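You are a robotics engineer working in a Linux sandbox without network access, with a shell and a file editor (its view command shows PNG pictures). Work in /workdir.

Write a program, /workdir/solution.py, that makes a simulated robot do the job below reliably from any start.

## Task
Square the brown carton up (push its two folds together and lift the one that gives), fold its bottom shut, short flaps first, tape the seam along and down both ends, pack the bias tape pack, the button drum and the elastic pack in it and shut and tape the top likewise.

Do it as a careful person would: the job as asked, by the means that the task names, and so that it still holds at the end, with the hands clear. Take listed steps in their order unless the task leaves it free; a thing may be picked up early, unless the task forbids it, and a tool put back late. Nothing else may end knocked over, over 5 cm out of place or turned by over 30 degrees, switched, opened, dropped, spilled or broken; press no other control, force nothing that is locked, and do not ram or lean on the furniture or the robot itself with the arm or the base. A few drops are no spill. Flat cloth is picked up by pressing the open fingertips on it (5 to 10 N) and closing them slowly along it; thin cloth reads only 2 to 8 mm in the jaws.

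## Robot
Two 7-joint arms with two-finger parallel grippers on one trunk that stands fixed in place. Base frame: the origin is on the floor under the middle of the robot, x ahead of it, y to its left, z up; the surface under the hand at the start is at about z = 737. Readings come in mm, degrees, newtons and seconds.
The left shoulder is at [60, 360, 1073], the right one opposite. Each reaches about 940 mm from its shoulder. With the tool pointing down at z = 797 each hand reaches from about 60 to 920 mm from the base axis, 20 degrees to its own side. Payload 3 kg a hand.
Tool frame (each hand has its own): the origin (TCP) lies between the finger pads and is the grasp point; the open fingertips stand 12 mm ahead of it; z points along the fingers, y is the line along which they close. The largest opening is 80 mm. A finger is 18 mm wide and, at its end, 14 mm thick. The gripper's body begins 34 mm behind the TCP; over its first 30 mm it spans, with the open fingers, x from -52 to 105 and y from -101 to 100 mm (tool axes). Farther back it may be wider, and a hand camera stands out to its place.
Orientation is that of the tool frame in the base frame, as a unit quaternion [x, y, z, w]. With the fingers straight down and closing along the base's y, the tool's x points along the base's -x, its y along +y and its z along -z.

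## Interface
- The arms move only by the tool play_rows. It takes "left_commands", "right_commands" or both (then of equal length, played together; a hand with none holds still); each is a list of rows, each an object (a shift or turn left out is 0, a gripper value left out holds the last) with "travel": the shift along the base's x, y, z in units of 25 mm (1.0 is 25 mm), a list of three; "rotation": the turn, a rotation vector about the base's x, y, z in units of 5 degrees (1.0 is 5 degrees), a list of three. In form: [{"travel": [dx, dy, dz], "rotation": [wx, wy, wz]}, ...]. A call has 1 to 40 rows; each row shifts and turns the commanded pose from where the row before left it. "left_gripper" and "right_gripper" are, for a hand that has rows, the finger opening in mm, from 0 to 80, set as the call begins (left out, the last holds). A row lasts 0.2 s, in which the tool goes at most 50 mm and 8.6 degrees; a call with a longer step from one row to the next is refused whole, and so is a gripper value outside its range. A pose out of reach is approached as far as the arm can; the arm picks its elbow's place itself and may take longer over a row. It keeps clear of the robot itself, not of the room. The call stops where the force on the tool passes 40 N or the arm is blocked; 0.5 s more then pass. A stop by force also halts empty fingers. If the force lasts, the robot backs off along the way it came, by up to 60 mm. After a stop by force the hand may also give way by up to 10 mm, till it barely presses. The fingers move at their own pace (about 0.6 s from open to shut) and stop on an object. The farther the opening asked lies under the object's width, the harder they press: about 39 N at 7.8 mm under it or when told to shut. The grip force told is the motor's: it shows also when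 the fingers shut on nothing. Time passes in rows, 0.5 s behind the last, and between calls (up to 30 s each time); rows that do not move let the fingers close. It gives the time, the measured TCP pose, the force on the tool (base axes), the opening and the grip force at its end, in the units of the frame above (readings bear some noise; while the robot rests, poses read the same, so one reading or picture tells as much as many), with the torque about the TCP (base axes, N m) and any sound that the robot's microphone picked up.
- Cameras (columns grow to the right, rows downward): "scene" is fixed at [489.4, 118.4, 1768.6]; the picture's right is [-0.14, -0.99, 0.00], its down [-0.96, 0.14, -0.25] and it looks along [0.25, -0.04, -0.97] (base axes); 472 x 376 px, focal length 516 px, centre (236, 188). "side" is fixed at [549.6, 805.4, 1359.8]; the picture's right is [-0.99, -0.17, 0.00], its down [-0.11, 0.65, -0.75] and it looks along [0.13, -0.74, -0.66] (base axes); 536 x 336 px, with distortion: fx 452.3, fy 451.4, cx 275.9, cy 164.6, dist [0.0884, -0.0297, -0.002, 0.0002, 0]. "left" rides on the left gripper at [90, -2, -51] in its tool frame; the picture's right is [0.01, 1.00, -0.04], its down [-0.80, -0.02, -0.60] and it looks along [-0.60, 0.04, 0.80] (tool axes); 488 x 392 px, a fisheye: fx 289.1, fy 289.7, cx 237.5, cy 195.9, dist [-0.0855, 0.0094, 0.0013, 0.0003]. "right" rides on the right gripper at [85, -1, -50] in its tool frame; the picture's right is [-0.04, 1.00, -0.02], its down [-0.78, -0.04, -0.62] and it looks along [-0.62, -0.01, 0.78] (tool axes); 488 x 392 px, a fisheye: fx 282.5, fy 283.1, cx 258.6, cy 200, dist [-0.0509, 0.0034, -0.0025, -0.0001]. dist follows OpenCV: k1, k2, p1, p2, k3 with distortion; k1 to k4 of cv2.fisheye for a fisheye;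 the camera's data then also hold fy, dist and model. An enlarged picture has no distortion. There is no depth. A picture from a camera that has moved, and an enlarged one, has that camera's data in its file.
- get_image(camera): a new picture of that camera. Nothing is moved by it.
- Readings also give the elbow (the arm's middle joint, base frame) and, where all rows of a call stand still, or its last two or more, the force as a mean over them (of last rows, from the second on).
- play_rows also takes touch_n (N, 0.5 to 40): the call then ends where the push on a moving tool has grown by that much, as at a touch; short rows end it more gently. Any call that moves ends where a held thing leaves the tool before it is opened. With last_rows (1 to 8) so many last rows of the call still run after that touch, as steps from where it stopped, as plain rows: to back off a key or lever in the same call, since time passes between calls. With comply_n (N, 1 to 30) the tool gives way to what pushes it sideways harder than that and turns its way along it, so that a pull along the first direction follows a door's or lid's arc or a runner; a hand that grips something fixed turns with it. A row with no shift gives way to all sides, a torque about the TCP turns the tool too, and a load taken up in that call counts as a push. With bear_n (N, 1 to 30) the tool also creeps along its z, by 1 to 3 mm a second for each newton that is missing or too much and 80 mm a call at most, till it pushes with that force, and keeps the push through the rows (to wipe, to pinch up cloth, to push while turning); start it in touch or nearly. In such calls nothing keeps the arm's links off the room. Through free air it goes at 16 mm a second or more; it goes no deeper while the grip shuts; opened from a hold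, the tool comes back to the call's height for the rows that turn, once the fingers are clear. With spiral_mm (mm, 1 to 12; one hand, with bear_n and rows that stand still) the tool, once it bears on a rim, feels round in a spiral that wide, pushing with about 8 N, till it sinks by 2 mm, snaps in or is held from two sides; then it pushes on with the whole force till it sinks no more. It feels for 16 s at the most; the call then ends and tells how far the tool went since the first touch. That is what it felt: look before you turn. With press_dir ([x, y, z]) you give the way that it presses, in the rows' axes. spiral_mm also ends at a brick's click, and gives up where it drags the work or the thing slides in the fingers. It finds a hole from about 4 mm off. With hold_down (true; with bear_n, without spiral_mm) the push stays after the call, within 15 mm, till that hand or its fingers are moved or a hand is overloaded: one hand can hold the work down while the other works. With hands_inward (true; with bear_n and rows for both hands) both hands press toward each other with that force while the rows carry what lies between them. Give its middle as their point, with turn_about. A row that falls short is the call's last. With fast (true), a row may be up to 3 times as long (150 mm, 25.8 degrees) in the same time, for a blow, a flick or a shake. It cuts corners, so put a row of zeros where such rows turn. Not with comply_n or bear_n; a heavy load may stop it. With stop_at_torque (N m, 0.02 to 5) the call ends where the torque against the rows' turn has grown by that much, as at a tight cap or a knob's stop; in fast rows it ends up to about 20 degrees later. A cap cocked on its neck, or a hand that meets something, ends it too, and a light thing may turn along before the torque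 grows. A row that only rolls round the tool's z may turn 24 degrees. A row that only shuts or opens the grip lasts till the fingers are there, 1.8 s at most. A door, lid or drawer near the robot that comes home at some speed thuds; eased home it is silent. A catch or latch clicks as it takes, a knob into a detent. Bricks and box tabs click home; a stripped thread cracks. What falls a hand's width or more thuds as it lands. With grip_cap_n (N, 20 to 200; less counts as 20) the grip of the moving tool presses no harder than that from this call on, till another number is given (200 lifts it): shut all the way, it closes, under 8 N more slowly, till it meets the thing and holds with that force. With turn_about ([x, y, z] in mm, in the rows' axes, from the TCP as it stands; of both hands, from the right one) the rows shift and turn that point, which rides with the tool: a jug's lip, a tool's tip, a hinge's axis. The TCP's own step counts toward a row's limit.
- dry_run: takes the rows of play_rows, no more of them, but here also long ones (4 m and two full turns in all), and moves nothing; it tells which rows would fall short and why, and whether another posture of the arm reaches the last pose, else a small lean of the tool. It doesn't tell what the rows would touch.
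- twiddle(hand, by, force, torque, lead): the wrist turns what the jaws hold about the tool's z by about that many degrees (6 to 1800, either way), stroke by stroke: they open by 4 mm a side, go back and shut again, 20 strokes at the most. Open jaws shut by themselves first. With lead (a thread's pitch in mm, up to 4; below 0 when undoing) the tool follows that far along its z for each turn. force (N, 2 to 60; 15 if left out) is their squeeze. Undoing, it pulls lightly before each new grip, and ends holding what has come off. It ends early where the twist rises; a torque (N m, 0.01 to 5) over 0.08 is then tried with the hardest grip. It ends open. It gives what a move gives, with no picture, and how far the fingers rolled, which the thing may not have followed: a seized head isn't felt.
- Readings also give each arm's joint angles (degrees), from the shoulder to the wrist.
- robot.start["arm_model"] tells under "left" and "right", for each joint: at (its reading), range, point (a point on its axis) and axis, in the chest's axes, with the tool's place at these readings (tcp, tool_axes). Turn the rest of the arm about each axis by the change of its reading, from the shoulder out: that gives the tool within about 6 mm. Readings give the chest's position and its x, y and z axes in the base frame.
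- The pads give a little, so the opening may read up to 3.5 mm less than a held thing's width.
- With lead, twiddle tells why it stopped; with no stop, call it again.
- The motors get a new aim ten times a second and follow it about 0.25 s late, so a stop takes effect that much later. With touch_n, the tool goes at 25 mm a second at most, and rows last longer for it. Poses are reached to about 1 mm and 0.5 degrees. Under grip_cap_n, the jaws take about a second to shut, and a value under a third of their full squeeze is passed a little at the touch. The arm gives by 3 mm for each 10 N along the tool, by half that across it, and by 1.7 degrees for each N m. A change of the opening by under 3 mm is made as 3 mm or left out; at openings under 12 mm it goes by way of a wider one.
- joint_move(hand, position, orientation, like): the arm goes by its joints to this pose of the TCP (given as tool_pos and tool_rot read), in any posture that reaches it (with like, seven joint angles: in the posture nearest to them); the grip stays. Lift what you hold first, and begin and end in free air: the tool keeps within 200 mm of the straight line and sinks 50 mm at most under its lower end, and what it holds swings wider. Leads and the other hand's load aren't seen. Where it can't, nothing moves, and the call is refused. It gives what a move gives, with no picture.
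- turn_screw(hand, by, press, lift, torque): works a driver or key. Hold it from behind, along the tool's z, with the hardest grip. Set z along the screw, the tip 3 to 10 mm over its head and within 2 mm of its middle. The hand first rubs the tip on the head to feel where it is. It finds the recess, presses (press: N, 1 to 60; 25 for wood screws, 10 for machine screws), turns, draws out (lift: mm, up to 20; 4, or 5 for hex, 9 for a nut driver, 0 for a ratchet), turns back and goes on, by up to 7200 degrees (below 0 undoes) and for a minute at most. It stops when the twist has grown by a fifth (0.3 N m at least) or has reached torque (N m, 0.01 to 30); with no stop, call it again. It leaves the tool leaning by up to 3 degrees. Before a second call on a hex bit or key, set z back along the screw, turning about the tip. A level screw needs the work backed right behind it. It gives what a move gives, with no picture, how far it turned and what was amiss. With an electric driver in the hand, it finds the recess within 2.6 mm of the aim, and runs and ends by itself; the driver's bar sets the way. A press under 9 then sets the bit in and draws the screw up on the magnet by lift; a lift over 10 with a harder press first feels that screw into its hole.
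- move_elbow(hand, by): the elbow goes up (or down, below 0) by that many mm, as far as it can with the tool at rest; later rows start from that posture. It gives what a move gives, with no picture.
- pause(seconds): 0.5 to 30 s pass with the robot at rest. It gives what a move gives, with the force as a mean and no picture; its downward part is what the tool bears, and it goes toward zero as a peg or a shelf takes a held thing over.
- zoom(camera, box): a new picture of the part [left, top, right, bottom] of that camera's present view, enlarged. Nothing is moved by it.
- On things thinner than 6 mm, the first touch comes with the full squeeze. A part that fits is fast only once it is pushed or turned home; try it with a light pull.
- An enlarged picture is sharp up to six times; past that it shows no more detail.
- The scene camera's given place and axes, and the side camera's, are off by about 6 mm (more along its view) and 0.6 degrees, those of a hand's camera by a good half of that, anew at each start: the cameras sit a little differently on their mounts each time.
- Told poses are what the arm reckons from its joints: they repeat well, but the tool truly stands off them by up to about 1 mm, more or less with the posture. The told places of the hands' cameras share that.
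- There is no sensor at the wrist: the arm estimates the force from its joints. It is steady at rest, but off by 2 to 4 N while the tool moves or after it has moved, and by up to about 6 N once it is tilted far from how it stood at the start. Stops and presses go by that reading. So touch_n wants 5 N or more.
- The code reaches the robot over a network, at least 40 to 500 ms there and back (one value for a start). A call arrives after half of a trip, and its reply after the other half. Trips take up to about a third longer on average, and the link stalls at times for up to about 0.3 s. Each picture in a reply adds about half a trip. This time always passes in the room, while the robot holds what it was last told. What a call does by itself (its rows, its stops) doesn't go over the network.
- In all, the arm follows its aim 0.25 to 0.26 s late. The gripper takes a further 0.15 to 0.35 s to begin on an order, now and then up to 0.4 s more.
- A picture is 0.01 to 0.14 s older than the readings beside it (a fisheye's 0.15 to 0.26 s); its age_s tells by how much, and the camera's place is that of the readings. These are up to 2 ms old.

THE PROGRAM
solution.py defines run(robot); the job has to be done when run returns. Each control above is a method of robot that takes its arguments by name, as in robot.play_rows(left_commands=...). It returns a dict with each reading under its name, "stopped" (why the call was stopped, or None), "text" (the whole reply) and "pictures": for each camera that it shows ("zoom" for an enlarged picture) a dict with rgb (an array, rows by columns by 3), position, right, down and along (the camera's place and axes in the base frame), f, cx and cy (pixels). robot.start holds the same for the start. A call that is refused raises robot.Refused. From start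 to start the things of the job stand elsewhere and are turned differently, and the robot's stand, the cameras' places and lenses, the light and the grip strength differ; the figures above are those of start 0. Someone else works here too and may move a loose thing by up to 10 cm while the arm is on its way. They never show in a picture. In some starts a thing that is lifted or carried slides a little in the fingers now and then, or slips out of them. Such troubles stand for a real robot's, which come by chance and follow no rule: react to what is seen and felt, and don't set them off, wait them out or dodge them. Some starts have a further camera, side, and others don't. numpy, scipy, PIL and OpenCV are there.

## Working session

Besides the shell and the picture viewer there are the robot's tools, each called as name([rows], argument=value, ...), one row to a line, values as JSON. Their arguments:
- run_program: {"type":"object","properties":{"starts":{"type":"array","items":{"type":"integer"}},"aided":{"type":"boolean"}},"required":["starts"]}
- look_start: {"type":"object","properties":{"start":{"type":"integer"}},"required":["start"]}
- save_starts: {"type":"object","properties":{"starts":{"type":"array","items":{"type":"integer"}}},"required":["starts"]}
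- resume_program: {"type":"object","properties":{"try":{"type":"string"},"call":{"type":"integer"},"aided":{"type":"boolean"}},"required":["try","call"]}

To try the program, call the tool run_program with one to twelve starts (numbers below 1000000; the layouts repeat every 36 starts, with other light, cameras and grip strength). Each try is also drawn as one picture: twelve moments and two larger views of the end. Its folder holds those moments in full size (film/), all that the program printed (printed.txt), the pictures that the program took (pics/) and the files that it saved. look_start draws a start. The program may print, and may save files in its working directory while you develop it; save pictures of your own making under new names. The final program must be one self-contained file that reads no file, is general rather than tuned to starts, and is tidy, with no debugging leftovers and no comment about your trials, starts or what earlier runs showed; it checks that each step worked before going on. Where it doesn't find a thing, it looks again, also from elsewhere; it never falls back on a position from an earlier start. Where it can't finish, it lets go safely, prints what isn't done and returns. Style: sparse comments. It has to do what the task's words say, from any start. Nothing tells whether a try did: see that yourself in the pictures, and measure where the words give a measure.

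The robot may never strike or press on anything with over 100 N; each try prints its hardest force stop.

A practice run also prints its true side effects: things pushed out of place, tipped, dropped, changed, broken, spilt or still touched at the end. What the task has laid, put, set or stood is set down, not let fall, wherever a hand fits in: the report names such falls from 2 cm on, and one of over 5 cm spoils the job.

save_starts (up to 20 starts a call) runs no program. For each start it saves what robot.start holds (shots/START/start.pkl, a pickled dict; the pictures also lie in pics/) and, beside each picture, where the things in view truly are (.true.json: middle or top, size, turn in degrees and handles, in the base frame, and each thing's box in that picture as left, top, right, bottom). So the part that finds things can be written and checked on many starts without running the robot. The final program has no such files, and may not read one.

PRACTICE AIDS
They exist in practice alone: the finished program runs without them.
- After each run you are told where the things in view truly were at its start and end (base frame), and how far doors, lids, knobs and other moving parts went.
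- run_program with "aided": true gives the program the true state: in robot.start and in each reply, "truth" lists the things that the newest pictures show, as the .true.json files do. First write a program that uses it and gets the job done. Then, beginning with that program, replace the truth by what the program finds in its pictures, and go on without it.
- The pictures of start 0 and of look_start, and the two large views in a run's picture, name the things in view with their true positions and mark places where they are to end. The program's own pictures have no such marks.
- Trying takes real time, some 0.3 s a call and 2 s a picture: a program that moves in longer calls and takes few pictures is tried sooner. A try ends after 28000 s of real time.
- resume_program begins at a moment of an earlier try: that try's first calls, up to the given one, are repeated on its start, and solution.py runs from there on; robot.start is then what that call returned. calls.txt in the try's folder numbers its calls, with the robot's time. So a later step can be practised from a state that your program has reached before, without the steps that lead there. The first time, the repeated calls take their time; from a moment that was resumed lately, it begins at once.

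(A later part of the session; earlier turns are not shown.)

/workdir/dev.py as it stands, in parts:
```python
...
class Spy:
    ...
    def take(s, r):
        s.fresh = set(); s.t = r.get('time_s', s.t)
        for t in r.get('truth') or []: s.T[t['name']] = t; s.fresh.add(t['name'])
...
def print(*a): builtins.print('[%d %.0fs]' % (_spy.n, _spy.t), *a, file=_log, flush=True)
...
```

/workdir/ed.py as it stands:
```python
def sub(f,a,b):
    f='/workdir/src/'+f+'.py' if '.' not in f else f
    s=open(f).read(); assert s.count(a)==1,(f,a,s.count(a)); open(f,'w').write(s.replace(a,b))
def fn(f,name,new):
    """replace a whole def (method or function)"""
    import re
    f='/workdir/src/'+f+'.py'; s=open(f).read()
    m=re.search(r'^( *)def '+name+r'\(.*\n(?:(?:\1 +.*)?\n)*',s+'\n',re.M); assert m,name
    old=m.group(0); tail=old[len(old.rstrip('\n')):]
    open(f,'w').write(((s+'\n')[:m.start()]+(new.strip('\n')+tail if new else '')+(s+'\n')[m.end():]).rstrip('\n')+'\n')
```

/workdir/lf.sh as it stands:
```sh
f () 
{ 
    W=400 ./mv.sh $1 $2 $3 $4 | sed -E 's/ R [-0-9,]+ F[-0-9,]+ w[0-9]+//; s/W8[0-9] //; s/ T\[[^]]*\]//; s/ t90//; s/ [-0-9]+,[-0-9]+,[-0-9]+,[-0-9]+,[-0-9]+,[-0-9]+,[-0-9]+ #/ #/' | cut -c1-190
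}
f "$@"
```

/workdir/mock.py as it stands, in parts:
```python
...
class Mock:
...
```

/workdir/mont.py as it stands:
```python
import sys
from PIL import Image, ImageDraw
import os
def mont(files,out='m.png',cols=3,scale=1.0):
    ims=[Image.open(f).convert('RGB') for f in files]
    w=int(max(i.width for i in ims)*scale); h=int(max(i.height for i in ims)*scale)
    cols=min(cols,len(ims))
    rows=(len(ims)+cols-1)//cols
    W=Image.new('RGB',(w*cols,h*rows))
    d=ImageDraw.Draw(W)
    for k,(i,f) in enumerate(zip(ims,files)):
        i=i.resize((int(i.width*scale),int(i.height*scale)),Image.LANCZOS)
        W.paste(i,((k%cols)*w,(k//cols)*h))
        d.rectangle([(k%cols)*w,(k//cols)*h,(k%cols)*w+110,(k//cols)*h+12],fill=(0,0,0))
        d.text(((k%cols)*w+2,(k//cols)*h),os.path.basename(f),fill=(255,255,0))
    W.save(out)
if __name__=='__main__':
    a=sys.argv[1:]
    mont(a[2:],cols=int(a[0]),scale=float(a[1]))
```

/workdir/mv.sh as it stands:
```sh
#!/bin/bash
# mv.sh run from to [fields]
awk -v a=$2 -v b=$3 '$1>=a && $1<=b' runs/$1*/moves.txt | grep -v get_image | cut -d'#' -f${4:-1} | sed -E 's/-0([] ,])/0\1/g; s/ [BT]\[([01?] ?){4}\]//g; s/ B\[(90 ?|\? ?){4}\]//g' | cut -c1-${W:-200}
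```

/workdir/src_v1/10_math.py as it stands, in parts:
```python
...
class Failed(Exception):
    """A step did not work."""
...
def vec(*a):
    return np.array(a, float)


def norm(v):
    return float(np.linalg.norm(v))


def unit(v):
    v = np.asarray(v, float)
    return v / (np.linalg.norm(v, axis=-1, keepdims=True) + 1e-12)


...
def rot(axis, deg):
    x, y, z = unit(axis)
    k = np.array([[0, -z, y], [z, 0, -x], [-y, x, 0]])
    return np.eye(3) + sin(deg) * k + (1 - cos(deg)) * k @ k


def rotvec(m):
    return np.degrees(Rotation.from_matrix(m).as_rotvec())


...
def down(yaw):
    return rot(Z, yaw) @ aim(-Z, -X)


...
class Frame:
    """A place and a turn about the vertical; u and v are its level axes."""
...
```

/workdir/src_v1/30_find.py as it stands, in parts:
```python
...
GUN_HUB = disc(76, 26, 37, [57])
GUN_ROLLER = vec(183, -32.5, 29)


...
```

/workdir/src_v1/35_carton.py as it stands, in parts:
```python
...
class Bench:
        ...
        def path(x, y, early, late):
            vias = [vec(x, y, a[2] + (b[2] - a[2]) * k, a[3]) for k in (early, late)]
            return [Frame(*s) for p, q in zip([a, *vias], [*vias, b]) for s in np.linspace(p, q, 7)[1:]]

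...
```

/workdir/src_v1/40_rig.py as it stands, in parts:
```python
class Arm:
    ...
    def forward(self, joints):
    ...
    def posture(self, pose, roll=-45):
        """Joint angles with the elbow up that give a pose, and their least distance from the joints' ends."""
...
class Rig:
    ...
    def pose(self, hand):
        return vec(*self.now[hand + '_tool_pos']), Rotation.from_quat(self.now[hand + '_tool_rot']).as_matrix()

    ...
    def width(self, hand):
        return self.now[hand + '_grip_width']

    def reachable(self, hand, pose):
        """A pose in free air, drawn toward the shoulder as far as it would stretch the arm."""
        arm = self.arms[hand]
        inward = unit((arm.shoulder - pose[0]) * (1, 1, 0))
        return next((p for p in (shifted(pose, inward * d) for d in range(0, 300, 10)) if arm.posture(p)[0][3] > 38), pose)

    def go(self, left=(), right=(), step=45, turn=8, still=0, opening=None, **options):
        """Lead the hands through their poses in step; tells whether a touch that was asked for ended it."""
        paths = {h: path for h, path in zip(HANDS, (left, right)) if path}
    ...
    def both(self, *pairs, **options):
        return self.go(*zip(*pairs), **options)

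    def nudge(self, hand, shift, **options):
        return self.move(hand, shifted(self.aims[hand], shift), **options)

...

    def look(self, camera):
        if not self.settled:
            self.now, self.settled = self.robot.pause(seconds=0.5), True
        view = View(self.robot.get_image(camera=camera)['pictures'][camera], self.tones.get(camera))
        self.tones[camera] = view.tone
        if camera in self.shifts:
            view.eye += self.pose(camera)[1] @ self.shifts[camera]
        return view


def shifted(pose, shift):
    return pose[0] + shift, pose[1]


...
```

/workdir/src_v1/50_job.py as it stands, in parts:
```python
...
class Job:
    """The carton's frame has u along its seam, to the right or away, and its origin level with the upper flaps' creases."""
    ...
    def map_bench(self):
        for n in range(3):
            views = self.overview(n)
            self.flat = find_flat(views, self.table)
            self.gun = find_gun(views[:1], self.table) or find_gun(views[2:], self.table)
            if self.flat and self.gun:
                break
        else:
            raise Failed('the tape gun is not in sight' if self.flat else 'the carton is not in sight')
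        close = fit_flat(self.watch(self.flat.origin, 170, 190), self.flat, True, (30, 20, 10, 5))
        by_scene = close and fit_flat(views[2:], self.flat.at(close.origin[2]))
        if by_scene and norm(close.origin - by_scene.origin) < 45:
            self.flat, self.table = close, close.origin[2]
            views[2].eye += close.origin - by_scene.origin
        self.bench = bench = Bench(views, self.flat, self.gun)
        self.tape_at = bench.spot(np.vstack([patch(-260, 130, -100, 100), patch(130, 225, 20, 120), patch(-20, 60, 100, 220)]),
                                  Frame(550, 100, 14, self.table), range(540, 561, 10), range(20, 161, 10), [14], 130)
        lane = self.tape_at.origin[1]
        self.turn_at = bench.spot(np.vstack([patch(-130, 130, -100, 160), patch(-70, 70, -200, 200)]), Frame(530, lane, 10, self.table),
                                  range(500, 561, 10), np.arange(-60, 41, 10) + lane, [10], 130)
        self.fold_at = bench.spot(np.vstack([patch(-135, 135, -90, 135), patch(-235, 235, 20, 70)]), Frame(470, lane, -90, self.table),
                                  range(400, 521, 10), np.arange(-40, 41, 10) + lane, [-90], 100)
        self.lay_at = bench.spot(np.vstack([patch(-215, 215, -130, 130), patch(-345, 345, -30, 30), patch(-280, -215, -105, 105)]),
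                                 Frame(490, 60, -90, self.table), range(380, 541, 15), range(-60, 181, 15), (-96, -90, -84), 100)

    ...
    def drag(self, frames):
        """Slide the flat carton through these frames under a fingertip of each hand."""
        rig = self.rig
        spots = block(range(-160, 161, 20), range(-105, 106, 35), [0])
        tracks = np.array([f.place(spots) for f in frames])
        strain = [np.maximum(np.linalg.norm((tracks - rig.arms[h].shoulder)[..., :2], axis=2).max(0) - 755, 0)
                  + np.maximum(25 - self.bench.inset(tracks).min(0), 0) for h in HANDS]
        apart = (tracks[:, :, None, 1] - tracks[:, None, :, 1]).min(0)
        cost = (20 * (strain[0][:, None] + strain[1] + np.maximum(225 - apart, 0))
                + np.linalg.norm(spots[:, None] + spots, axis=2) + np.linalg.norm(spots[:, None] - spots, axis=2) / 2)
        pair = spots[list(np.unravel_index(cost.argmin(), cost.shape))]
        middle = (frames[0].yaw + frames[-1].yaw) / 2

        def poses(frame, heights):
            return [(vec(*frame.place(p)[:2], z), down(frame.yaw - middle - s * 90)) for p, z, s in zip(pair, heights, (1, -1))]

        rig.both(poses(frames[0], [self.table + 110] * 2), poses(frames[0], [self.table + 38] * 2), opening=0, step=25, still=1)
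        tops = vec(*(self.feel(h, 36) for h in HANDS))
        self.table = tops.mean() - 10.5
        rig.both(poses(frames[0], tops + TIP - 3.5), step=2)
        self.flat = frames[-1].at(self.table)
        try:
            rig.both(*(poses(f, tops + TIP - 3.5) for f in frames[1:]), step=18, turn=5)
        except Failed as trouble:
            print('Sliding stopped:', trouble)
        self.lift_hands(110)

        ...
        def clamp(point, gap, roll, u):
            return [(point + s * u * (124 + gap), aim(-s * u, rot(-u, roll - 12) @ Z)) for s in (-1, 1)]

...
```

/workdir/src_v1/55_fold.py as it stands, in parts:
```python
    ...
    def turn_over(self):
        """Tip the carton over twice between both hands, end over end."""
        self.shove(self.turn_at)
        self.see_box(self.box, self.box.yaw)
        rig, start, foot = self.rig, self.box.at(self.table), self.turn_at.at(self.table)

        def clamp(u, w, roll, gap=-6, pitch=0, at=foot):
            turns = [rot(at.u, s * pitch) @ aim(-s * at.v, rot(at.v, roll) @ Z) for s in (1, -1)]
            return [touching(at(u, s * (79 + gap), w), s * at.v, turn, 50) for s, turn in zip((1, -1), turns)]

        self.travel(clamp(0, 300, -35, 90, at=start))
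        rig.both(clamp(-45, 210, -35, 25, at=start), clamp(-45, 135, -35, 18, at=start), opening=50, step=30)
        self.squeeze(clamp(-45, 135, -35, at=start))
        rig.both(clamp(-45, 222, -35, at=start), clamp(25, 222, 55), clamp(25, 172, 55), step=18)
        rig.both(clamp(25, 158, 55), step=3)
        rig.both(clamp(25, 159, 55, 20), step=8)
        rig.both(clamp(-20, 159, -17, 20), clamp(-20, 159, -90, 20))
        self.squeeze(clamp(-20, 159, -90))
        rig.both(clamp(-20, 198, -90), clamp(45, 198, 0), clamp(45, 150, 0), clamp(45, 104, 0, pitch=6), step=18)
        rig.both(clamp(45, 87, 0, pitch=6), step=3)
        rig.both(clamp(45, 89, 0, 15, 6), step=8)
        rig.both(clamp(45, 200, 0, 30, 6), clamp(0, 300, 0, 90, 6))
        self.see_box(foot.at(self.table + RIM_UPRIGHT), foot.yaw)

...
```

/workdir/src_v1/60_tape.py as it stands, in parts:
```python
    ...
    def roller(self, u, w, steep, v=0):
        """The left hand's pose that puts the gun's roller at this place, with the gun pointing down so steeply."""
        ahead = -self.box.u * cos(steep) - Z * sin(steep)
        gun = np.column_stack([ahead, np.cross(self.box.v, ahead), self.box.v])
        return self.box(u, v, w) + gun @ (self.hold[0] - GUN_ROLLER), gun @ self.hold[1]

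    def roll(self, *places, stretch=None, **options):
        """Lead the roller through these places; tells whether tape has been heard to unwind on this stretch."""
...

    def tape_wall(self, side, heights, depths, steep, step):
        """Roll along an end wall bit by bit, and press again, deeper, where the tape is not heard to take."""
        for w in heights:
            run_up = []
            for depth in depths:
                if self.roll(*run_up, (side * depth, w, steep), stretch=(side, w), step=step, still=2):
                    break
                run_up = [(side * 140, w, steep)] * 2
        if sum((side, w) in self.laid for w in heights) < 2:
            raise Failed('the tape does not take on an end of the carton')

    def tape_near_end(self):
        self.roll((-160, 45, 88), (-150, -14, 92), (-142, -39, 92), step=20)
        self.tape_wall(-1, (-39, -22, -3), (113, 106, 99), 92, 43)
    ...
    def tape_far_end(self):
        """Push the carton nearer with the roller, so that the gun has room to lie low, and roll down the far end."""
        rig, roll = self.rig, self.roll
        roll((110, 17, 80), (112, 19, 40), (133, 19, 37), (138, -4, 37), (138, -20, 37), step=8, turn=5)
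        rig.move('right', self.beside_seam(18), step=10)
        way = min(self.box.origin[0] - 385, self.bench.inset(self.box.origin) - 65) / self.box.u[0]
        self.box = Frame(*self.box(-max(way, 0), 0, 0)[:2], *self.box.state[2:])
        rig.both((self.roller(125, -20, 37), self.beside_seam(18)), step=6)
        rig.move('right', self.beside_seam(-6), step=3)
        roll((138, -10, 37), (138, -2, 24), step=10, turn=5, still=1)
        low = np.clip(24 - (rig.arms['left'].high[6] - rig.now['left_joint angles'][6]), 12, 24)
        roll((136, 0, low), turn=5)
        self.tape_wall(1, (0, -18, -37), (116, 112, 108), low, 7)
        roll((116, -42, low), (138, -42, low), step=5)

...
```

```bash
cd /workdir; cat mock.py; grep " roll \| tape_seam" runs/080_start37/moves.txt | tail -12 | awk -F'#' '{print substr($1,1,60), $2}'
```

```text
"""Kinematic dry run of the whole job with ideal vision. mock.py lay(x,y,yaw) fold(x,y) tape(x,y)"""
import sys,pickle,subprocess,types,glob,numpy as np
import kin
exec('\n\n'.join(open(f).read() for f in sorted(glob.glob('/workdir/src/*.py'))))
np.set_printoptions(precision=0,suppress=True,linewidth=200)
S=pickle.load(open('shots/0/start.pkl','rb'))
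class Mock:
    class Refused(Exception): pass
    def __init__(s):
        s.start=S; s.q={h:np.array(S[h+'_joint angles']) for h in HANDS}; s.c={h:kin.fk(h,s.q[h])[:2] for h in HANDS}; s.w={h:80 for h in HANDS}; s.t=0; s.bad={}; s.n=0
    def reply(s,stop=None):
        r={'stopped':stop,'text':'heard: rip, rip, rip, rip, snap'}; s.t+=.8; s.n+=1
        for h in HANDS: r.update({h+'_tool_pos':s.c[h][0],h+'_tool_rot':Rotation.from_matrix(s.c[h][1]).as_quat(),h+'_wrist_force':Y*(15 if h=='left' else -15),h+'_grip_width':s.w[h],h+'_ft_torque':[0,0,0],h+'_joint angles':s.q[h]})
        return r
    def where(s):
        f=sys._getframe(1); o=[]
        while f:
            if isinstance(f.f_locals.get('self'),Job): o.append('%s:%d'%(f.f_code.co_name,f.f_lineno))
            f=f.f_back
        return o[0] if not o[0].startswith(('travel','insist','roll','veer','squeeze')) else o[1]
    def note(s,k,v,x):
        k=(s.where(),k)
        if k not in s.bad or v<s.bad[k][0]: s.bad[k]=(round(v),x)
    def play_rows(s,**k):
        hs=[h for h in HANDS if h+'_commands' in k]; n=len(k[hs[0]+'_commands']); assert n<=40
        for h in hs:
            if h+'_gripper' in k: s.w[h]=k[h+'_gripper'] or {'pin':3.3,'gri':22,'pic':44}.get(s.where()[:3],0)
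        for i in range(n):
            s.t+=.2
            for h in hs:
                r=k[h+'_commands'][i]; d=np.array(r['travel'])*25; w=np.array(r.get('rotation',[0,0,0]))*5.; assert norm(d)<=50 and norm(w)<=8.6
                s.c[h]=(s.c[h][0]+d,Rotation.from_rotvec(np.radians(w)).as_matrix()@s.c[h][1])
                if i%2 and i<n-1: continue
                s.q[h],e=kin.ik(h,*s.c[h],s.q[h],6); lo,hi=np.array(kin.AM[h]['range']).T; lo[3]=22; m=np.minimum(s.q[h]-lo,hi-s.q[h])
                if e>3: s.note(h+' reach',-e,s.q[h])
                elif m.min()<8: s.note(h+' j%d'%(m.argmin()+1),m.min(),s.q[h])
            if i%3==0 or i==n-1:
                g=kin.gap(*(kin.spheres(h,s.q[h]) for h in HANDS))
                if g<3:
                    A,B=(kin.spheres(h,s.q[h]) for h in HANDS); D=np.linalg.norm(A[:,None,:3]-B[None,:,:3],axis=2)-A[:,None,3]-B[None,:,3]; a,b=np.unravel_index(D.argmin(),D.shape); s.note('gap',g,'%d %s %d %s %s'%(a,A[a],b,B[b],s.q['left']))
        if s.where().startswith('feel'): h=hs[0]; s.c[h]=(vec(*s.c[h][0][:2],740+12.4+(10.5 if s.w[h]==0 else 0)),s.c[h][1]); return s.reply('touch')
        return s.reply()
    def joint_move(s,hand,position,orientation,like):
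        s.c[hand]=(np.array(position),Rotation.from_quat(orientation).as_matrix()); s.q[hand],e=kin.ik(hand,*s.c[hand],like); s.t+=3
        if e>3: s.note(hand+' jm',-e,like)
        return s.reply()
    def pause(s,seconds): return s.reply()
def trial(lay,fold,tape,gun=(700,480,10),board=(700,-200)):
    m=Mock(); j=Job(m); G=globals(); j.rig.look=lambda c:None
    j.lay_at=j.flat=Frame(*lay,740); j.fold_at=Frame(*fold,-90,740); j.tape_at=Frame(*tape,14,740); j.turn_at=Frame(tape[0]-30,tape[1],10,740); j.gun=Frame(*gun,740)
    j.bench=object.__new__(Bench); j.bench.gaps=np.full(PLAN.shape[:2],99.); j.bench.edge=320; j.bench.slope=0
    G.update(fit_flat=lambda v,g:g,fit_tube=lambda v,g:(g,77),fit_box=lambda v,g,*a:(g,0),find_gun=lambda *a:j.gun,spot_goods=lambda *a:1,
      fit_goods=lambda v,n,s,t:(Frame(board[0]+{'bi':0,'bu':-45,'el':45}[n[:2]],board[1]+{'bi':-45}.get(n[:2],45),40,751),GOODS[n][1][0]))
    if 'stubs' in G: stubs(j)
    j.overview()
    for name,step in j.steps()[1:]: step()
    print('##',lay,fold,tape,'t',round(m.t),'calls',m.n)
    for k,v in m.bad.items(): print('  ',*k,*v)
if __name__=='__main__':
    for a in eval(sys.argv[1]) if len(sys.argv)>1 else [((485,60,-90),(470,110),(560,110))]: trial(*a)
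116 roll L 419,61,1088 F-4,-1,-5 w24 R 608,108,940 F0,-1,14   -19,-35,43,158,113,69,56 23,49,16,66,15,79,-118 
117 roll L 404,58,1119 F-1,-0,-5 w22 R 608,108,940 F0,-2,14   -14,-42,40,158,112,68,61 23,49,16,66,15,78,-118 
118 roll L 412,59,1121 F-2,-1,-5 w22 R 608,109,940 F0,-1,14   -16,-41,41,158,112,68,59 23,49,16,66,15,78,-118 
119 roll L 411,59,1111 F-4,-1,10 w22 R 607,108,940 F1,-1,14   -16,-40,41,158,114,68,56 23,49,16,66,15,78,-118 
120 roll L 467,72,1111 F-3,0,5 w22 R 608,108,940 F1,-1,14 w7  -24,-28,43,150,109,68,53 23,49,16,66,15,78,-118 
121 tape_seam L 467,72,1111 F-3,0,5 w22 R 606,107,958 F1,1,2  -24,-28,43,150,109,68,52 23,48,17,66,15,80,-117 
122 tape_seam L 467,72,1111 F-1,-0,4 w22 R 602,43,956 F3,-0,  -24,-28,43,150,109,68,52 18,27,14,105,39,46,-100 
123 tape_seam L 467,72,1110 F-1,-0,4 w22 R 602,43,941 F-4,-2  -24,-28,43,150,109,68,52 18,28,15,105,40,44,-101 
124 roll L 519,84,1111 F-3,-1,6 w22 R 602,43,941 F-4,-3,11 w  -28,-17,44,142,103,65,50 18,28,15,105,40,44,-101 
125 roll L 572,98,1112 F-2,-1,5 w22 R 602,43,941 F-4,-3,11 w  -31,-6,44,133,97,61,51 18,28,15,105,40,44,-101 
126 roll L 630,111,1112 F-0,0,2 w23 R 602,43,941 F-6,-4,12 w  -30,6,43,122,88,57,56 18,28,15,105,40,44,-101 
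127 roll L 803,153,1073 F-0,-1,-6 w24 R 602,43,941 F-5,-4,12  2,45,-2,71,82,86,118 18,28,15,105,40,44,-101 
```

```bash
cd /workdir; n=$(grep -n "tape_far_end" runs/080_start44/moves.txt | head -1 | cut -d' ' -f1 | cut -d: -f2); echo $n; bash lf.sh 080_start44 $((n-28)) $((n+20)) 1,4 | cut -c1-170
```

```text
140
113 grip_gun L 547,598,813 F1,1,0 w56 box 539,154,862 y14  # 
114 grip_gun L 548,599,768 F1,-1,0 w56 box 540,154,862 y14  # 
115 grip_gun L 547,598,768 F2,-1,0 w30 box 540,154,862 y14  # c-41,17,17 h49,1,-11 piv18 pry10 M-13,4,21
116 grip_gun L 565,595,768 F2,0,-2 w30 box 540,154,862 y14  # c-27,17,13 h63,0,-16 piv18 pry10 M14,7,9
117 grip_gun L 565,595,768 F2,0,-1 w22 box 540,154,862 y14  # c-27,17,12 h62,0,-16 piv18 pry10 M12,0,10
118 grip_gun L 547,598,868 F2,1,-7 w22 box 540,154,862 y14  # c-27,17,14 h61,0,-19 piv20 pry10 M22,30,11
119 roll L 543,386,1024 F-1,-1,-9 w22 box 540,154,862 y14  # c-27,17,13 h61,0,-18 piv20 pry10 M-12,46,-20
120 roll L 502,257,1024 F-2,0,-7 w22 box 540,154,862 y14  # c-28,18,12 h62,0,-15 piv16 pry10 M1,1,-25
121 roll L 441,258,1124 F0,-3,-8 w22 box 540,154,862 y14  # c-28,18,11 h62,0,-15 piv16 pry11 M-11,23,-11
122 roll L 365,111,1039 F-1,-3,-5 w22 box 540,154,862 y14  # c-28,17,12 h62,0,-14 piv16 pry10 M16,-1,-3
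123 roll L 393,118,1038 F-5,-3,-6 w23 box 540,154,862 y14  # c-28,19,12 h61,-3,-14 piv16 pry14 M-18,13,-65
124 roll L 400,119,1038 F-6,-2,-5 w24 box 541,154,862 y14 heard: rip # c-28,20,12 h60,-6,-12 piv15 pry16 M-12,12,-74
125 roll L 393,118,1056 F-1,-2,-6 w23 box 541,154,862 y14  # c-29,19,12 h60,-4,-12 piv15 pry14 M-36,21,-43
126 roll L 400,119,1055 F-5,-3,-6 w24 box 541,154,862 y14 heard: rip # c-30,20,11 h58,-6,-10 piv14 pry16 M-18,23,-79
127 roll L 393,117,1074 F-3,-3,-7 w23 box 541,154,862 y14  # c-31,19,12 h58,-4,-11 piv14 pry14 M-1,21,-49
128 roll L 400,120,1074 F-6,-3,-7 w24 box 541,154,862 y14 heard: rip # c-32,20,11 h56,-5,-10 piv13 pry16 M-21,25,-77
129 roll L 384,116,1106 F-2,-4,-7 w22 box 541,154,862 y14  # c-36,17,11 h56,0,-10 piv13 pry10 M2,24,-12
130 roll L 394,118,1108 F-3,-2,-5 w22 box 541,154,862 y14  # c-36,17,11 h55,0,-10 piv13 pry10 M14,5,-16
131 roll L 394,118,1098 F-2,-2,8 w23 box 541,154,862 y14 heard: rip # c-36,15,11 h56,4,-10 piv13 pry7 M12,18,34
132 roll L 448,132,1098 F-4,-4,5 w23 box 541,154,862 y14 heard: rip, rip # c-36,15,12 h56,4,-10 piv13 pry7 M41,16,12
133 tape_seam L 448,131,1098 F-4,-3,4 w23 box 541,154,862 y14  # c-36,15,11 h56,4,-10 piv13 pry7 M39,23,17
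134 tape_seam L 449,132,1098 F-5,-3,4 w23 box 541,153,862 y14  # c-36,15,11 h56,3,-10 piv13 pry7 M37,22,18
135 tape_seam L 448,132,1097 F-4,-3,4 w23 box 542,152,862 y14  # c-35,15,11 h55,3,-10 piv13 pry7 M37,25,21
136 roll L 501,146,1098 F-4,-3,3 w23 box 542,152,862 y14 heard: rip # c-36,15,11 h56,3,-10 piv13 pry7 M23,23,26
137 roll L 553,157,1098 F-3,-4,3 w23 box 542,152,862 y14 heard: rip # c-36,15,11 h56,3,-10 piv13 pry7 M21,23,19
138 roll L 612,172,1096 F-1,-3,-3 w23 box 542,153,862 y14 heard: rip # c-36,15,12 h56,4,-11 piv13 pry6 M36,20,31
139 roll L 792,217,1020 F-2,-3,-6 w24 box 542,153,862 y14  # c-37,13,11 h55,7,-9 piv13 pry4 M-9,9,-1
140 tape_far_end L 792,217,1020 F-2,-3,-6 w24 box 542,152,862 y14  # c-37,13,11 h55,6,-10 piv13 pry4 M-9,11,-2
141 tape_far_end L 621,176,1020 F0,-2,-6 w24 box 395,120,862 y14  # c-37,13,12 h55,6,-10 piv13 pry4 M-14,-13,8
142 tape_far_end L 621,176,1021 F0,-2,-6 w24 box 395,120,862 y14  # c-38,13,12 h55,6,-10 piv13 pry4 M-14,-13,9
143 roll L 659,186,1008 F-2,-2,-5 w24 box 395,120,862 y14  # c-37,13,11 h55,6,-10 piv13 pry4 M-14,18,10
144 roll L 670,188,988 F-3,-4,-5 w24 box 395,120,862 y14  # c-38,13,11 h55,7,-10 piv13 pry4 M-19,20,1
145 roll L 652,184,989 F5,-2,-6 w27 box 395,120,862 y14 heard: rip # c-38,9,11 h55,12,-9 piv12 pry-2 M5,5,43
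146 roll L 651,184,972 F2,-1,-5 w27 box 395,120,862 y14  # c-38,8,11 h54,13,-8 piv12 pry-3 M12,41,52
147 roll L 648,183,971 F3,-2,-5 w27 box 395,120,862 y14  # c-39,8,11 h54,14,-8 piv12 pry-4 M15,25,58
148 roll L 644,182,971 F6,-3,-6 w28 box 395,120,862 y14  # c-40,6,11 h53,16,-8 piv11 pry-6 M-3,5,66
149 roll L 650,183,952 F0,-5,-6 w28 box 395,120,862 y14  # c-39,5,10 h53,16,-8 piv11 pry-6 M-32,-1,8
150 roll L 647,182,952 F1,-3,-7 w28 box 395,120,862 y14  # c-39,6,10 h53,16,-8 piv11 pry-6 M-6,33,29
151 roll L 645,182,952 F3,-2,-6 w28 box 395,120,862 y14  # c-40,6,10 h53,17,-8 piv11 pry-6 M10,29,54
```

```bash
cd /workdir; for r in 080_start49 079_start41; do n=$(grep "tape_far_end" runs/$r/moves.txt | head -1 | cut -d' ' -f1); bash lf.sh $r $((n+3)) $((n+9)) 1,2,4 | sed -E 's/ box [-0-9,]+ y[0-9]+//' | cut -c1-170; done; cat exp/ends.py
```

```text
128 roll L 668,139,1015 F-1,0,-2 w22  # -13,29,18,107,80,78,113 # c-28,17,13 h62,0,-15 piv17 pry10 M61,6,-2
129 roll L 676,140,1001 F-1,1,-2 w22  # -13,33,18,104,80,80,118 # c-27,18,14 h62,0,-15 piv18 pry10 M63,14,-4
130 roll L 659,137,1002 F5,3,-2 w23 heard: rip # -14,30,18,109,81,79,115 # c-28,16,14 h62,2,-15 piv17 pry8 M83,27,46
131 roll L 659,137,984 F6,4,-3 w23 heard: rip # -13,32,18,108,81,78,114 # c-27,16,14 h62,3,-15 piv17 pry8 M69,36,39
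132 roll L 659,137,965 F6,4,-3 w23 heard: rip # -13,34,18,108,80,78,112 # c-28,17,13 h63,3,-15 piv17 pry8 M66,26,51
133 roll L 678,140,959 F-1,1,-3 w23  # -13,38,17,103,79,79,115 # c-27,16,14 h62,3,-15 piv18 pry8 M51,16,-3
134 roll L 611,124,1042 F-1,2,-2 w22 heard: snap # -10,9,21,127,92,60,53 # c-28,17,13 h62,0,-14 piv17 pry10 M19,-54,-7
129 roll L 719,142,1012 F1,0,-3 w22  # -14,38,20,94,75,78,118 # c-29,16,12 h61,0,-13 piv16 pry10 M-33,-105,-23
130 roll L 720,141,1011 F1,-1,-4 w22  # -14,38,20,94,75,78,119 # c-28,17,12 h61,-1,-14 piv16 pry11 M-45,-105,-32
131 roll L 703,139,1012 F10,2,-2 w22 heard: rip # -15,35,21,99,76,77,116 # c-28,16,12 h62,1,-13 piv16 pry9 M1,-119,39
132 roll L 702,139,994 F7,1,-1 w22 heard: rip # -15,37,21,99,76,76,114 # c-29,16,12 h62,1,-14 piv16 pry9 M15,-79,31
133 roll L 702,139,976 F8,-1,-2 w22 heard: rip # -14,39,20,98,76,76,113 # c-29,16,12 h62,1,-14 piv16 pry9 M-6,-93,46
134 roll L 721,142,969 F0,-2,-3 w22  # -14,43,20,93,74,77,116 # c-28,16,12 h62,1,-14 piv16 pry8 M-19,-101,-31
135 roll L 660,127,1040 F0,-1,-5 w22 heard: snap # -14,17,24,117,86,59,56 # c-29,17,12 h61,-1,-13 piv15 pry11 M-89,-23,-26

def extra(job):
    from PIL import Image
    rig, box = job.rig, job.box
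    out = []
    rig.swing('left', (box(190, 0, 160), down(box.yaw - 180)))
    rig.move('left', (box(190, 0, 50), down(box.yaw - 180)))
    out.append(rig.look('left').pic['rgb'])
    rig.move('left', (box(190, 250, 200), down(box.yaw - 140)))
    rig.swing('right', (box(-165, 0, 160), down(box.yaw)))
    rig.move('right', (box(-165, 0, 50), down(box.yaw)))
    out.append(rig.look('right').pic['rgb'])
    Image.fromarray(np.hstack([np.asarray(o)[70:330, 130:380] for o in out])).save('ends.png')
```

```bash
cd /workdir; cat > /tmp/k.py <<'E'
import sys; sys.path.insert(0,'/workdir')
from mock import *
m=Mock(); j=Job(m); arm=j.rig.arms['left']; j.hold=(vec(12, 0, 33), rot(Y, -17) @ down(0))
def ik(pose,j3):
    def res(x):
        q=np.r_[x[:2],j3,x[2:]]; p,t,_,_=arm.forward(q); return np.r_[(p-pose[0])/5,rotvec(pose[1]@t.T)]
    r=optimize.least_squares(res,[-7,47,74,77,87,113]); return np.r_[r.x[:2],j3,r.x[2:]]
for yaw in (14,20,26):
  for x,y,st in ((550,20,37),(550,160,37),(390,0,20),(450,20,20),(390,120,20)):
    for rim in (173,99):
        j.box=Frame(x,y,yaw,740+rim)
        print(yaw,x,y,st,rim,[tuple(ik(j.roller(138,-10,st),a)[[3,6]].round().astype(int).tolist()) for a in (-20,0,20,40)])
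E
python3 /tmp/k.py; sed -i 's/j.tape_at=Frame(\*tape,14,740)/j.tape_at=Frame(*tape,YAW,740)/; s/^S=pickle/import os; YAW=float(os.environ.get("YAW",14))\nS=pickle/' mock.py; for y in 14 21; do YAW=$y python3 mock.py "[((485,60,-90),(470,30),(550,30)),((485,60,-90),(470,150),(550,150))]" | cut -c1-150; done
```

```text
14 550 20 37 173 [(72, 116), (72, 116), (73, 117), (74, 121)]
14 550 20 37 99 [(71, 111), (71, 111), (71, 112), (72, 116)]
14 550 160 37 173 [(72, 114), (73, 114), (73, 116), (74, 120)]
14 550 160 37 99 [(71, 109), (71, 109), (72, 111), (73, 116)]
14 390 0 20 173 [(105, 115), (105, 115), (105, 115), (105, 116)]
14 390 0 20 99 [(102, 110), (102, 109), (102, 109), (103, 112)]
14 450 20 20 173 [(91, 120), (91, 120), (91, 121), (92, 124)]
14 450 20 20 99 [(88, 116), (88, 115), (88, 116), (89, 119)]
14 390 120 20 173 [(106, 113), (106, 114), (106, 115), (107, 118)]
14 390 120 20 99 [(103, 107), (103, 108), (104, 110), (105, 113)]
20 550 20 37 173 [(82, 113), (82, 112), (83, 113), (83, 116)]
20 550 20 37 99 [(81, 107), (81, 107), (81, 107), (82, 111)]
20 550 160 37 173 [(81, 111), (82, 112), (82, 113), (83, 117)]
20 550 160 37 99 [(80, 106), (80, 106), (81, 108), (82, 112)]
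20 390 0 20 173 [(112, 112), (112, 112), (112, 112), (112, 112)]
20 390 0 20 99 [(110, 107), (109, 105), (109, 105), (110, 107)]
20 450 20 20 173 [(99, 118), (99, 117), (99, 117), (99, 119)]
20 450 20 20 99 [(96, 112), (96, 111), (96, 112), (97, 114)]
20 390 120 20 173 [(112, 111), (112, 112), (112, 112), (113, 114)]
20 390 120 20 99 [(109, 105), (109, 105), (110, 107), (111, 110)]
26 550 20 37 173 [(91, 109), (91, 109), (91, 109), (92, 111)]
26 550 20 37 99 [(90, 104), (90, 103), (90, 103), (91, 105)]
26 550 160 37 173 [(90, 109), (90, 109), (90, 110), (91, 113)]
26 550 160 37 99 [(88, 103), (88, 103), (89, 105), (90, 108)]
26 390 0 20 173 [(119, 110), (119, 109), (119, 108), (119, 108)]
26 390 0 20 99 [(117, 104), (116, 102), (116, 101), (116, 101)]
26 450 20 20 173 [(107, 115), (107, 114), (106, 113), (107, 114)]
26 450 20 20 99 [(104, 109), (104, 108), (104, 107), (104, 109)]
26 390 120 20 173 [(118, 109), (118, 109), (118, 110), (119, 111)]
26 390 120 20 99 [(116, 103), (116, 103), (116, 104), (116, 106)]
## (485, 60, -90) (470, 30) (550, 30) t 718 calls 266
   tape_far_end:1114 left j7 3 [ -3.  43.  14.  79.  76.  74. 116.]
   tape_far_end:1118 left j7 6 [ -3.  46.  13.  79.  77.  73. 113.]
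   tape_far_end:1122 left j7 2 [ -4.  33.  16. 107.  87.  75. 117.]
   tape_wall:1082 left j7 2 [ -4.  32.  16. 108.  87.  75. 117.]
   tape_far_end:1124 left j7 5 [ -3.  38.  15. 105.  87.  75. 114.]
   fold_long_flaps:916 gap -3 21 [ 476.   62. 1093.   48.] 25 [ 526.  -15. 1112.   48.] [ 24.  19.  15. 131. 104.  10. -48.]
   fold_long_flaps:919 gap -3 21 [ 476.   62. 1093.   48.] 25 [ 526.  -15. 1112.   48.] [ 24.  19.  15. 131. 104.  10. -48.]
## (485, 60, -90) (470, 150) (550, 150) t 719 calls 266
   tape_near_end:1089 left j4 4 [ -4. -27.  28. 170. 116.  66.  36.]
   tape_far_end:1114 left j7 4 [-14.  42.  15.  79.  71.  83. 115.]
   tape_far_end:1118 left j7 7 [-13.  45.  13.  79.  72.  82. 112.]
   tape_far_end:1122 left j7 2 [-14.  31.  13. 109.  79.  85. 117.]
   tape_wall:1082 left j7 2 [-14.  30.  13. 110.  79.  85. 117.]
   tape_far_end:1124 left j7 5 [-12.  36.  11. 107.  79.  85. 114.]
   pick:1216 right j7 8 [  22.   31.   -5.   91.   -2.   48. -201.]
   tape_near_end:1091 left j4 8 [ -6. -30.  25. 166. 109.  66.  43.]
## (485, 60, -90) (470, 30) (550, 30) t 723 calls 266
   press_far_flap:885 gap 1 37 [ 494.   40. 1136.   24.] 25 [ 533.    6. 1186.   48.] [ 51.  -6. -13. 145.  52.  11.  13.]
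   press_far_flap:886 gap 3 37 [ 494.   39. 1132.   24.] 25 [ 533.    6. 1186.   48.] [ 51.  -6. -13. 144.  53.  11.  11.]
   tape_far_end:1114 left j7 7 [ -8.  37.  18.  89.  80.  67. 112.]
   tape_far_end:1122 left j7 4 [-10.  31.  22. 113.  92.  70. 115.]
   tape_wall:1082 left j7 4 [-10.  30.  23. 114.  93.  70. 115.]
   tape_far_end:1124 left j7 7 [-10.  36.  22. 111.  92.  69. 112.]
   tow:900 gap 2 21 [ 455.   53. 1095.   48.] 25 [ 532.   -5. 1112.   48.] [ 33.  18.  12. 131. 133.   5. -65.]
   fold_long_flaps:916 gap -14 21 [ 485.   59. 1094.   48.] 25 [ 532.   -5. 1112.   48.] [ 24.  21.  16. 128. 118.   5. -55.]
   fold_long_flaps:919 gap -14 21 [ 485.   59. 1094.   48.] 25 [ 532.   -5. 1112.   48.] [ 24.  21.  16. 128. 118.   5. -55.]
   fold_long_flaps:920 gap -6 21 [ 485.   59. 1094.   48.] 25 [ 545.   -2. 1121.   48.] [ 24.  21.  16. 128. 118.   5. -55.]
## (485, 60, -90) (470, 150) (550, 150) t 724 calls 266
   tape_near_end:1089 left j4 5 [ -2. -28.  35. 169. 130.  59.  36.]
   tape_far_end:1114 left j7 7 [-19.  37.  17.  89.  74.  77. 112.]
   tape_far_end:1122 left j7 3 [-20.  29.  18. 115.  83.  80. 116.]
   tape_wall:1082 left j7 3 [-20.  28.  18. 116.  84.  80. 116.]
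   tape_far_end:1124 left j7 6 [-18.  34.  17. 113.  83.  79. 113.]
   shove:936 left j4 8 [ -9. -42.  -0. 166.  -0.  37.   1.]
   pick:1216 right j7 8 [  22.   31.   -5.   91.   -2.   48. -201.]
   tape_near_end:1091 left j4 8 [ -4. -29.  32. 166. 123.  59.  41.]
```

```bash
cd /workdir; cat > /tmp/e.py <<'E'
from ed import *
fn('60_tape','tape_wall','''
    def tape_wall(self, side, heights, depths, steep, step):
        """Roll along an end wall bit by bit, and press deeper where the tape is not heard to take."""
        for w in heights:
            for i, depth in enumerate(depths):
                run_up = [(side * 140, w, steep)] * 2 if i and side < 0 else []
                droop = 7 * np.clip(self.rig.width('left') - GUN_WIDTH, 0, 6) if side > 0 else 0
                if self.roll(*run_up, (side * depth, w + droop, steep), stretch=(side, w), step=step, still=2):
                    depths = depths[i:]
                    break
        if sum((side, w) in self.laid for w in heights) < 2:
            raise Failed('the tape does not take on an end of the carton')
''')
sub('60_tape',"""        roll((110, 17, 80), (112""","""        rig.raise_elbow('left')
        roll((110, 17, 80), (112""")
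sub('60_tape',"""(0, -18, -37), (116, 112, 108), low, 7)
        roll((116, -42, low), (138, -42, low), step=5)""","""(-2, -20, -39), range(119, 103, -3), low, 7)
        rig.nudge('left', -Z * 4, step=5)
        roll((138, -42, low), step=5)""")
sub('30_find',"GUN_ROLLER = vec(183, -32.5, 29)","GUN_ROLLER = vec(183, -32.5, 29)\nGUN_WIDTH = 22.3")
sub('40_rig',"    def look(self, camera):",'''    def raise_elbow(self, hand):
        if abs(self.now[hand + '_joint angles'][2]) > 22:
            self.now, self.settled = self.robot.move_elbow(hand=hand, by=150), False

    def look(self, camera):''')
sub('55_fold',"""clamp(45, 104, 0, pitch=6), step=18)
        rig.both(clamp(45, 87, 0, pitch=6), step=3)
        rig.both(clamp(45, 89, 0, 15, 6), step=8)
        rig.both(clamp(45, 200, 0, 30, 6), clamp(0, 300, 0, 90, 6))""","""clamp(45, 104, 0, pitch=14), step=18)
        rig.both(clamp(45, 87, 0, pitch=14), step=3)
        rig.both(clamp(45, 89, 0, 15, 14), step=8)
        rig.both(clamp(45, 200, 0, 30, 14), clamp(0, 300, 0, 90, 14))""")
sub('50_job',"""        strain = [np.maximum(np.linalg.norm((tracks - rig.arms[h].shoulder)[..., :2], axis=2).max(0) - 755, 0)
""","""        strain = [np.maximum(abs(np.linalg.norm((tracks - rig.arms[h].shoulder)[..., :2], axis=2) - 525).max(0) - 230, 0)
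""")
fn('40_rig','reachable','''
    def reachable(self, hand, pose):
        """A pose in free air, moved as far as it would stretch or cramp the arm."""
        arm = self.arms[hand]
        out = (pose[0] - arm.shoulder) * (1, 1, 0)
        ease = unit(out) * np.sign(450 - norm(out))
        return next((p for p in (shifted(pose, ease * d) for d in range(0, 300, 10)) if 38 < arm.posture(p)[0][3] < 167), pose)
''')
sub('50_job',"Frame(550, 100, 14, self.table), range(540, 561, 10), range(20, 161, 10), [14], 130)","Frame(550, 100, 15, self.table), range(540, 561, 10), range(20, 161, 10), [15], 130)")
E
PYTHONPATH=$PYTHONPATH:. python3 /tmp/e.py; grep -h "left_grip_width" -r runs/080_start44/calls.txt | head -2; ls shots/3 shots/3/*/ | head; python3 mont.py 4 0.62 $(for s in 1 5 8 11 14 16 22 26; do ls shots/$s/pics/*scene.png; done)
```

```text
shots/3:
pics
start.pkl

shots/3/pics/:
000_left.json
000_left.png
000_left.true.json
000_right.json
000_right.png
```

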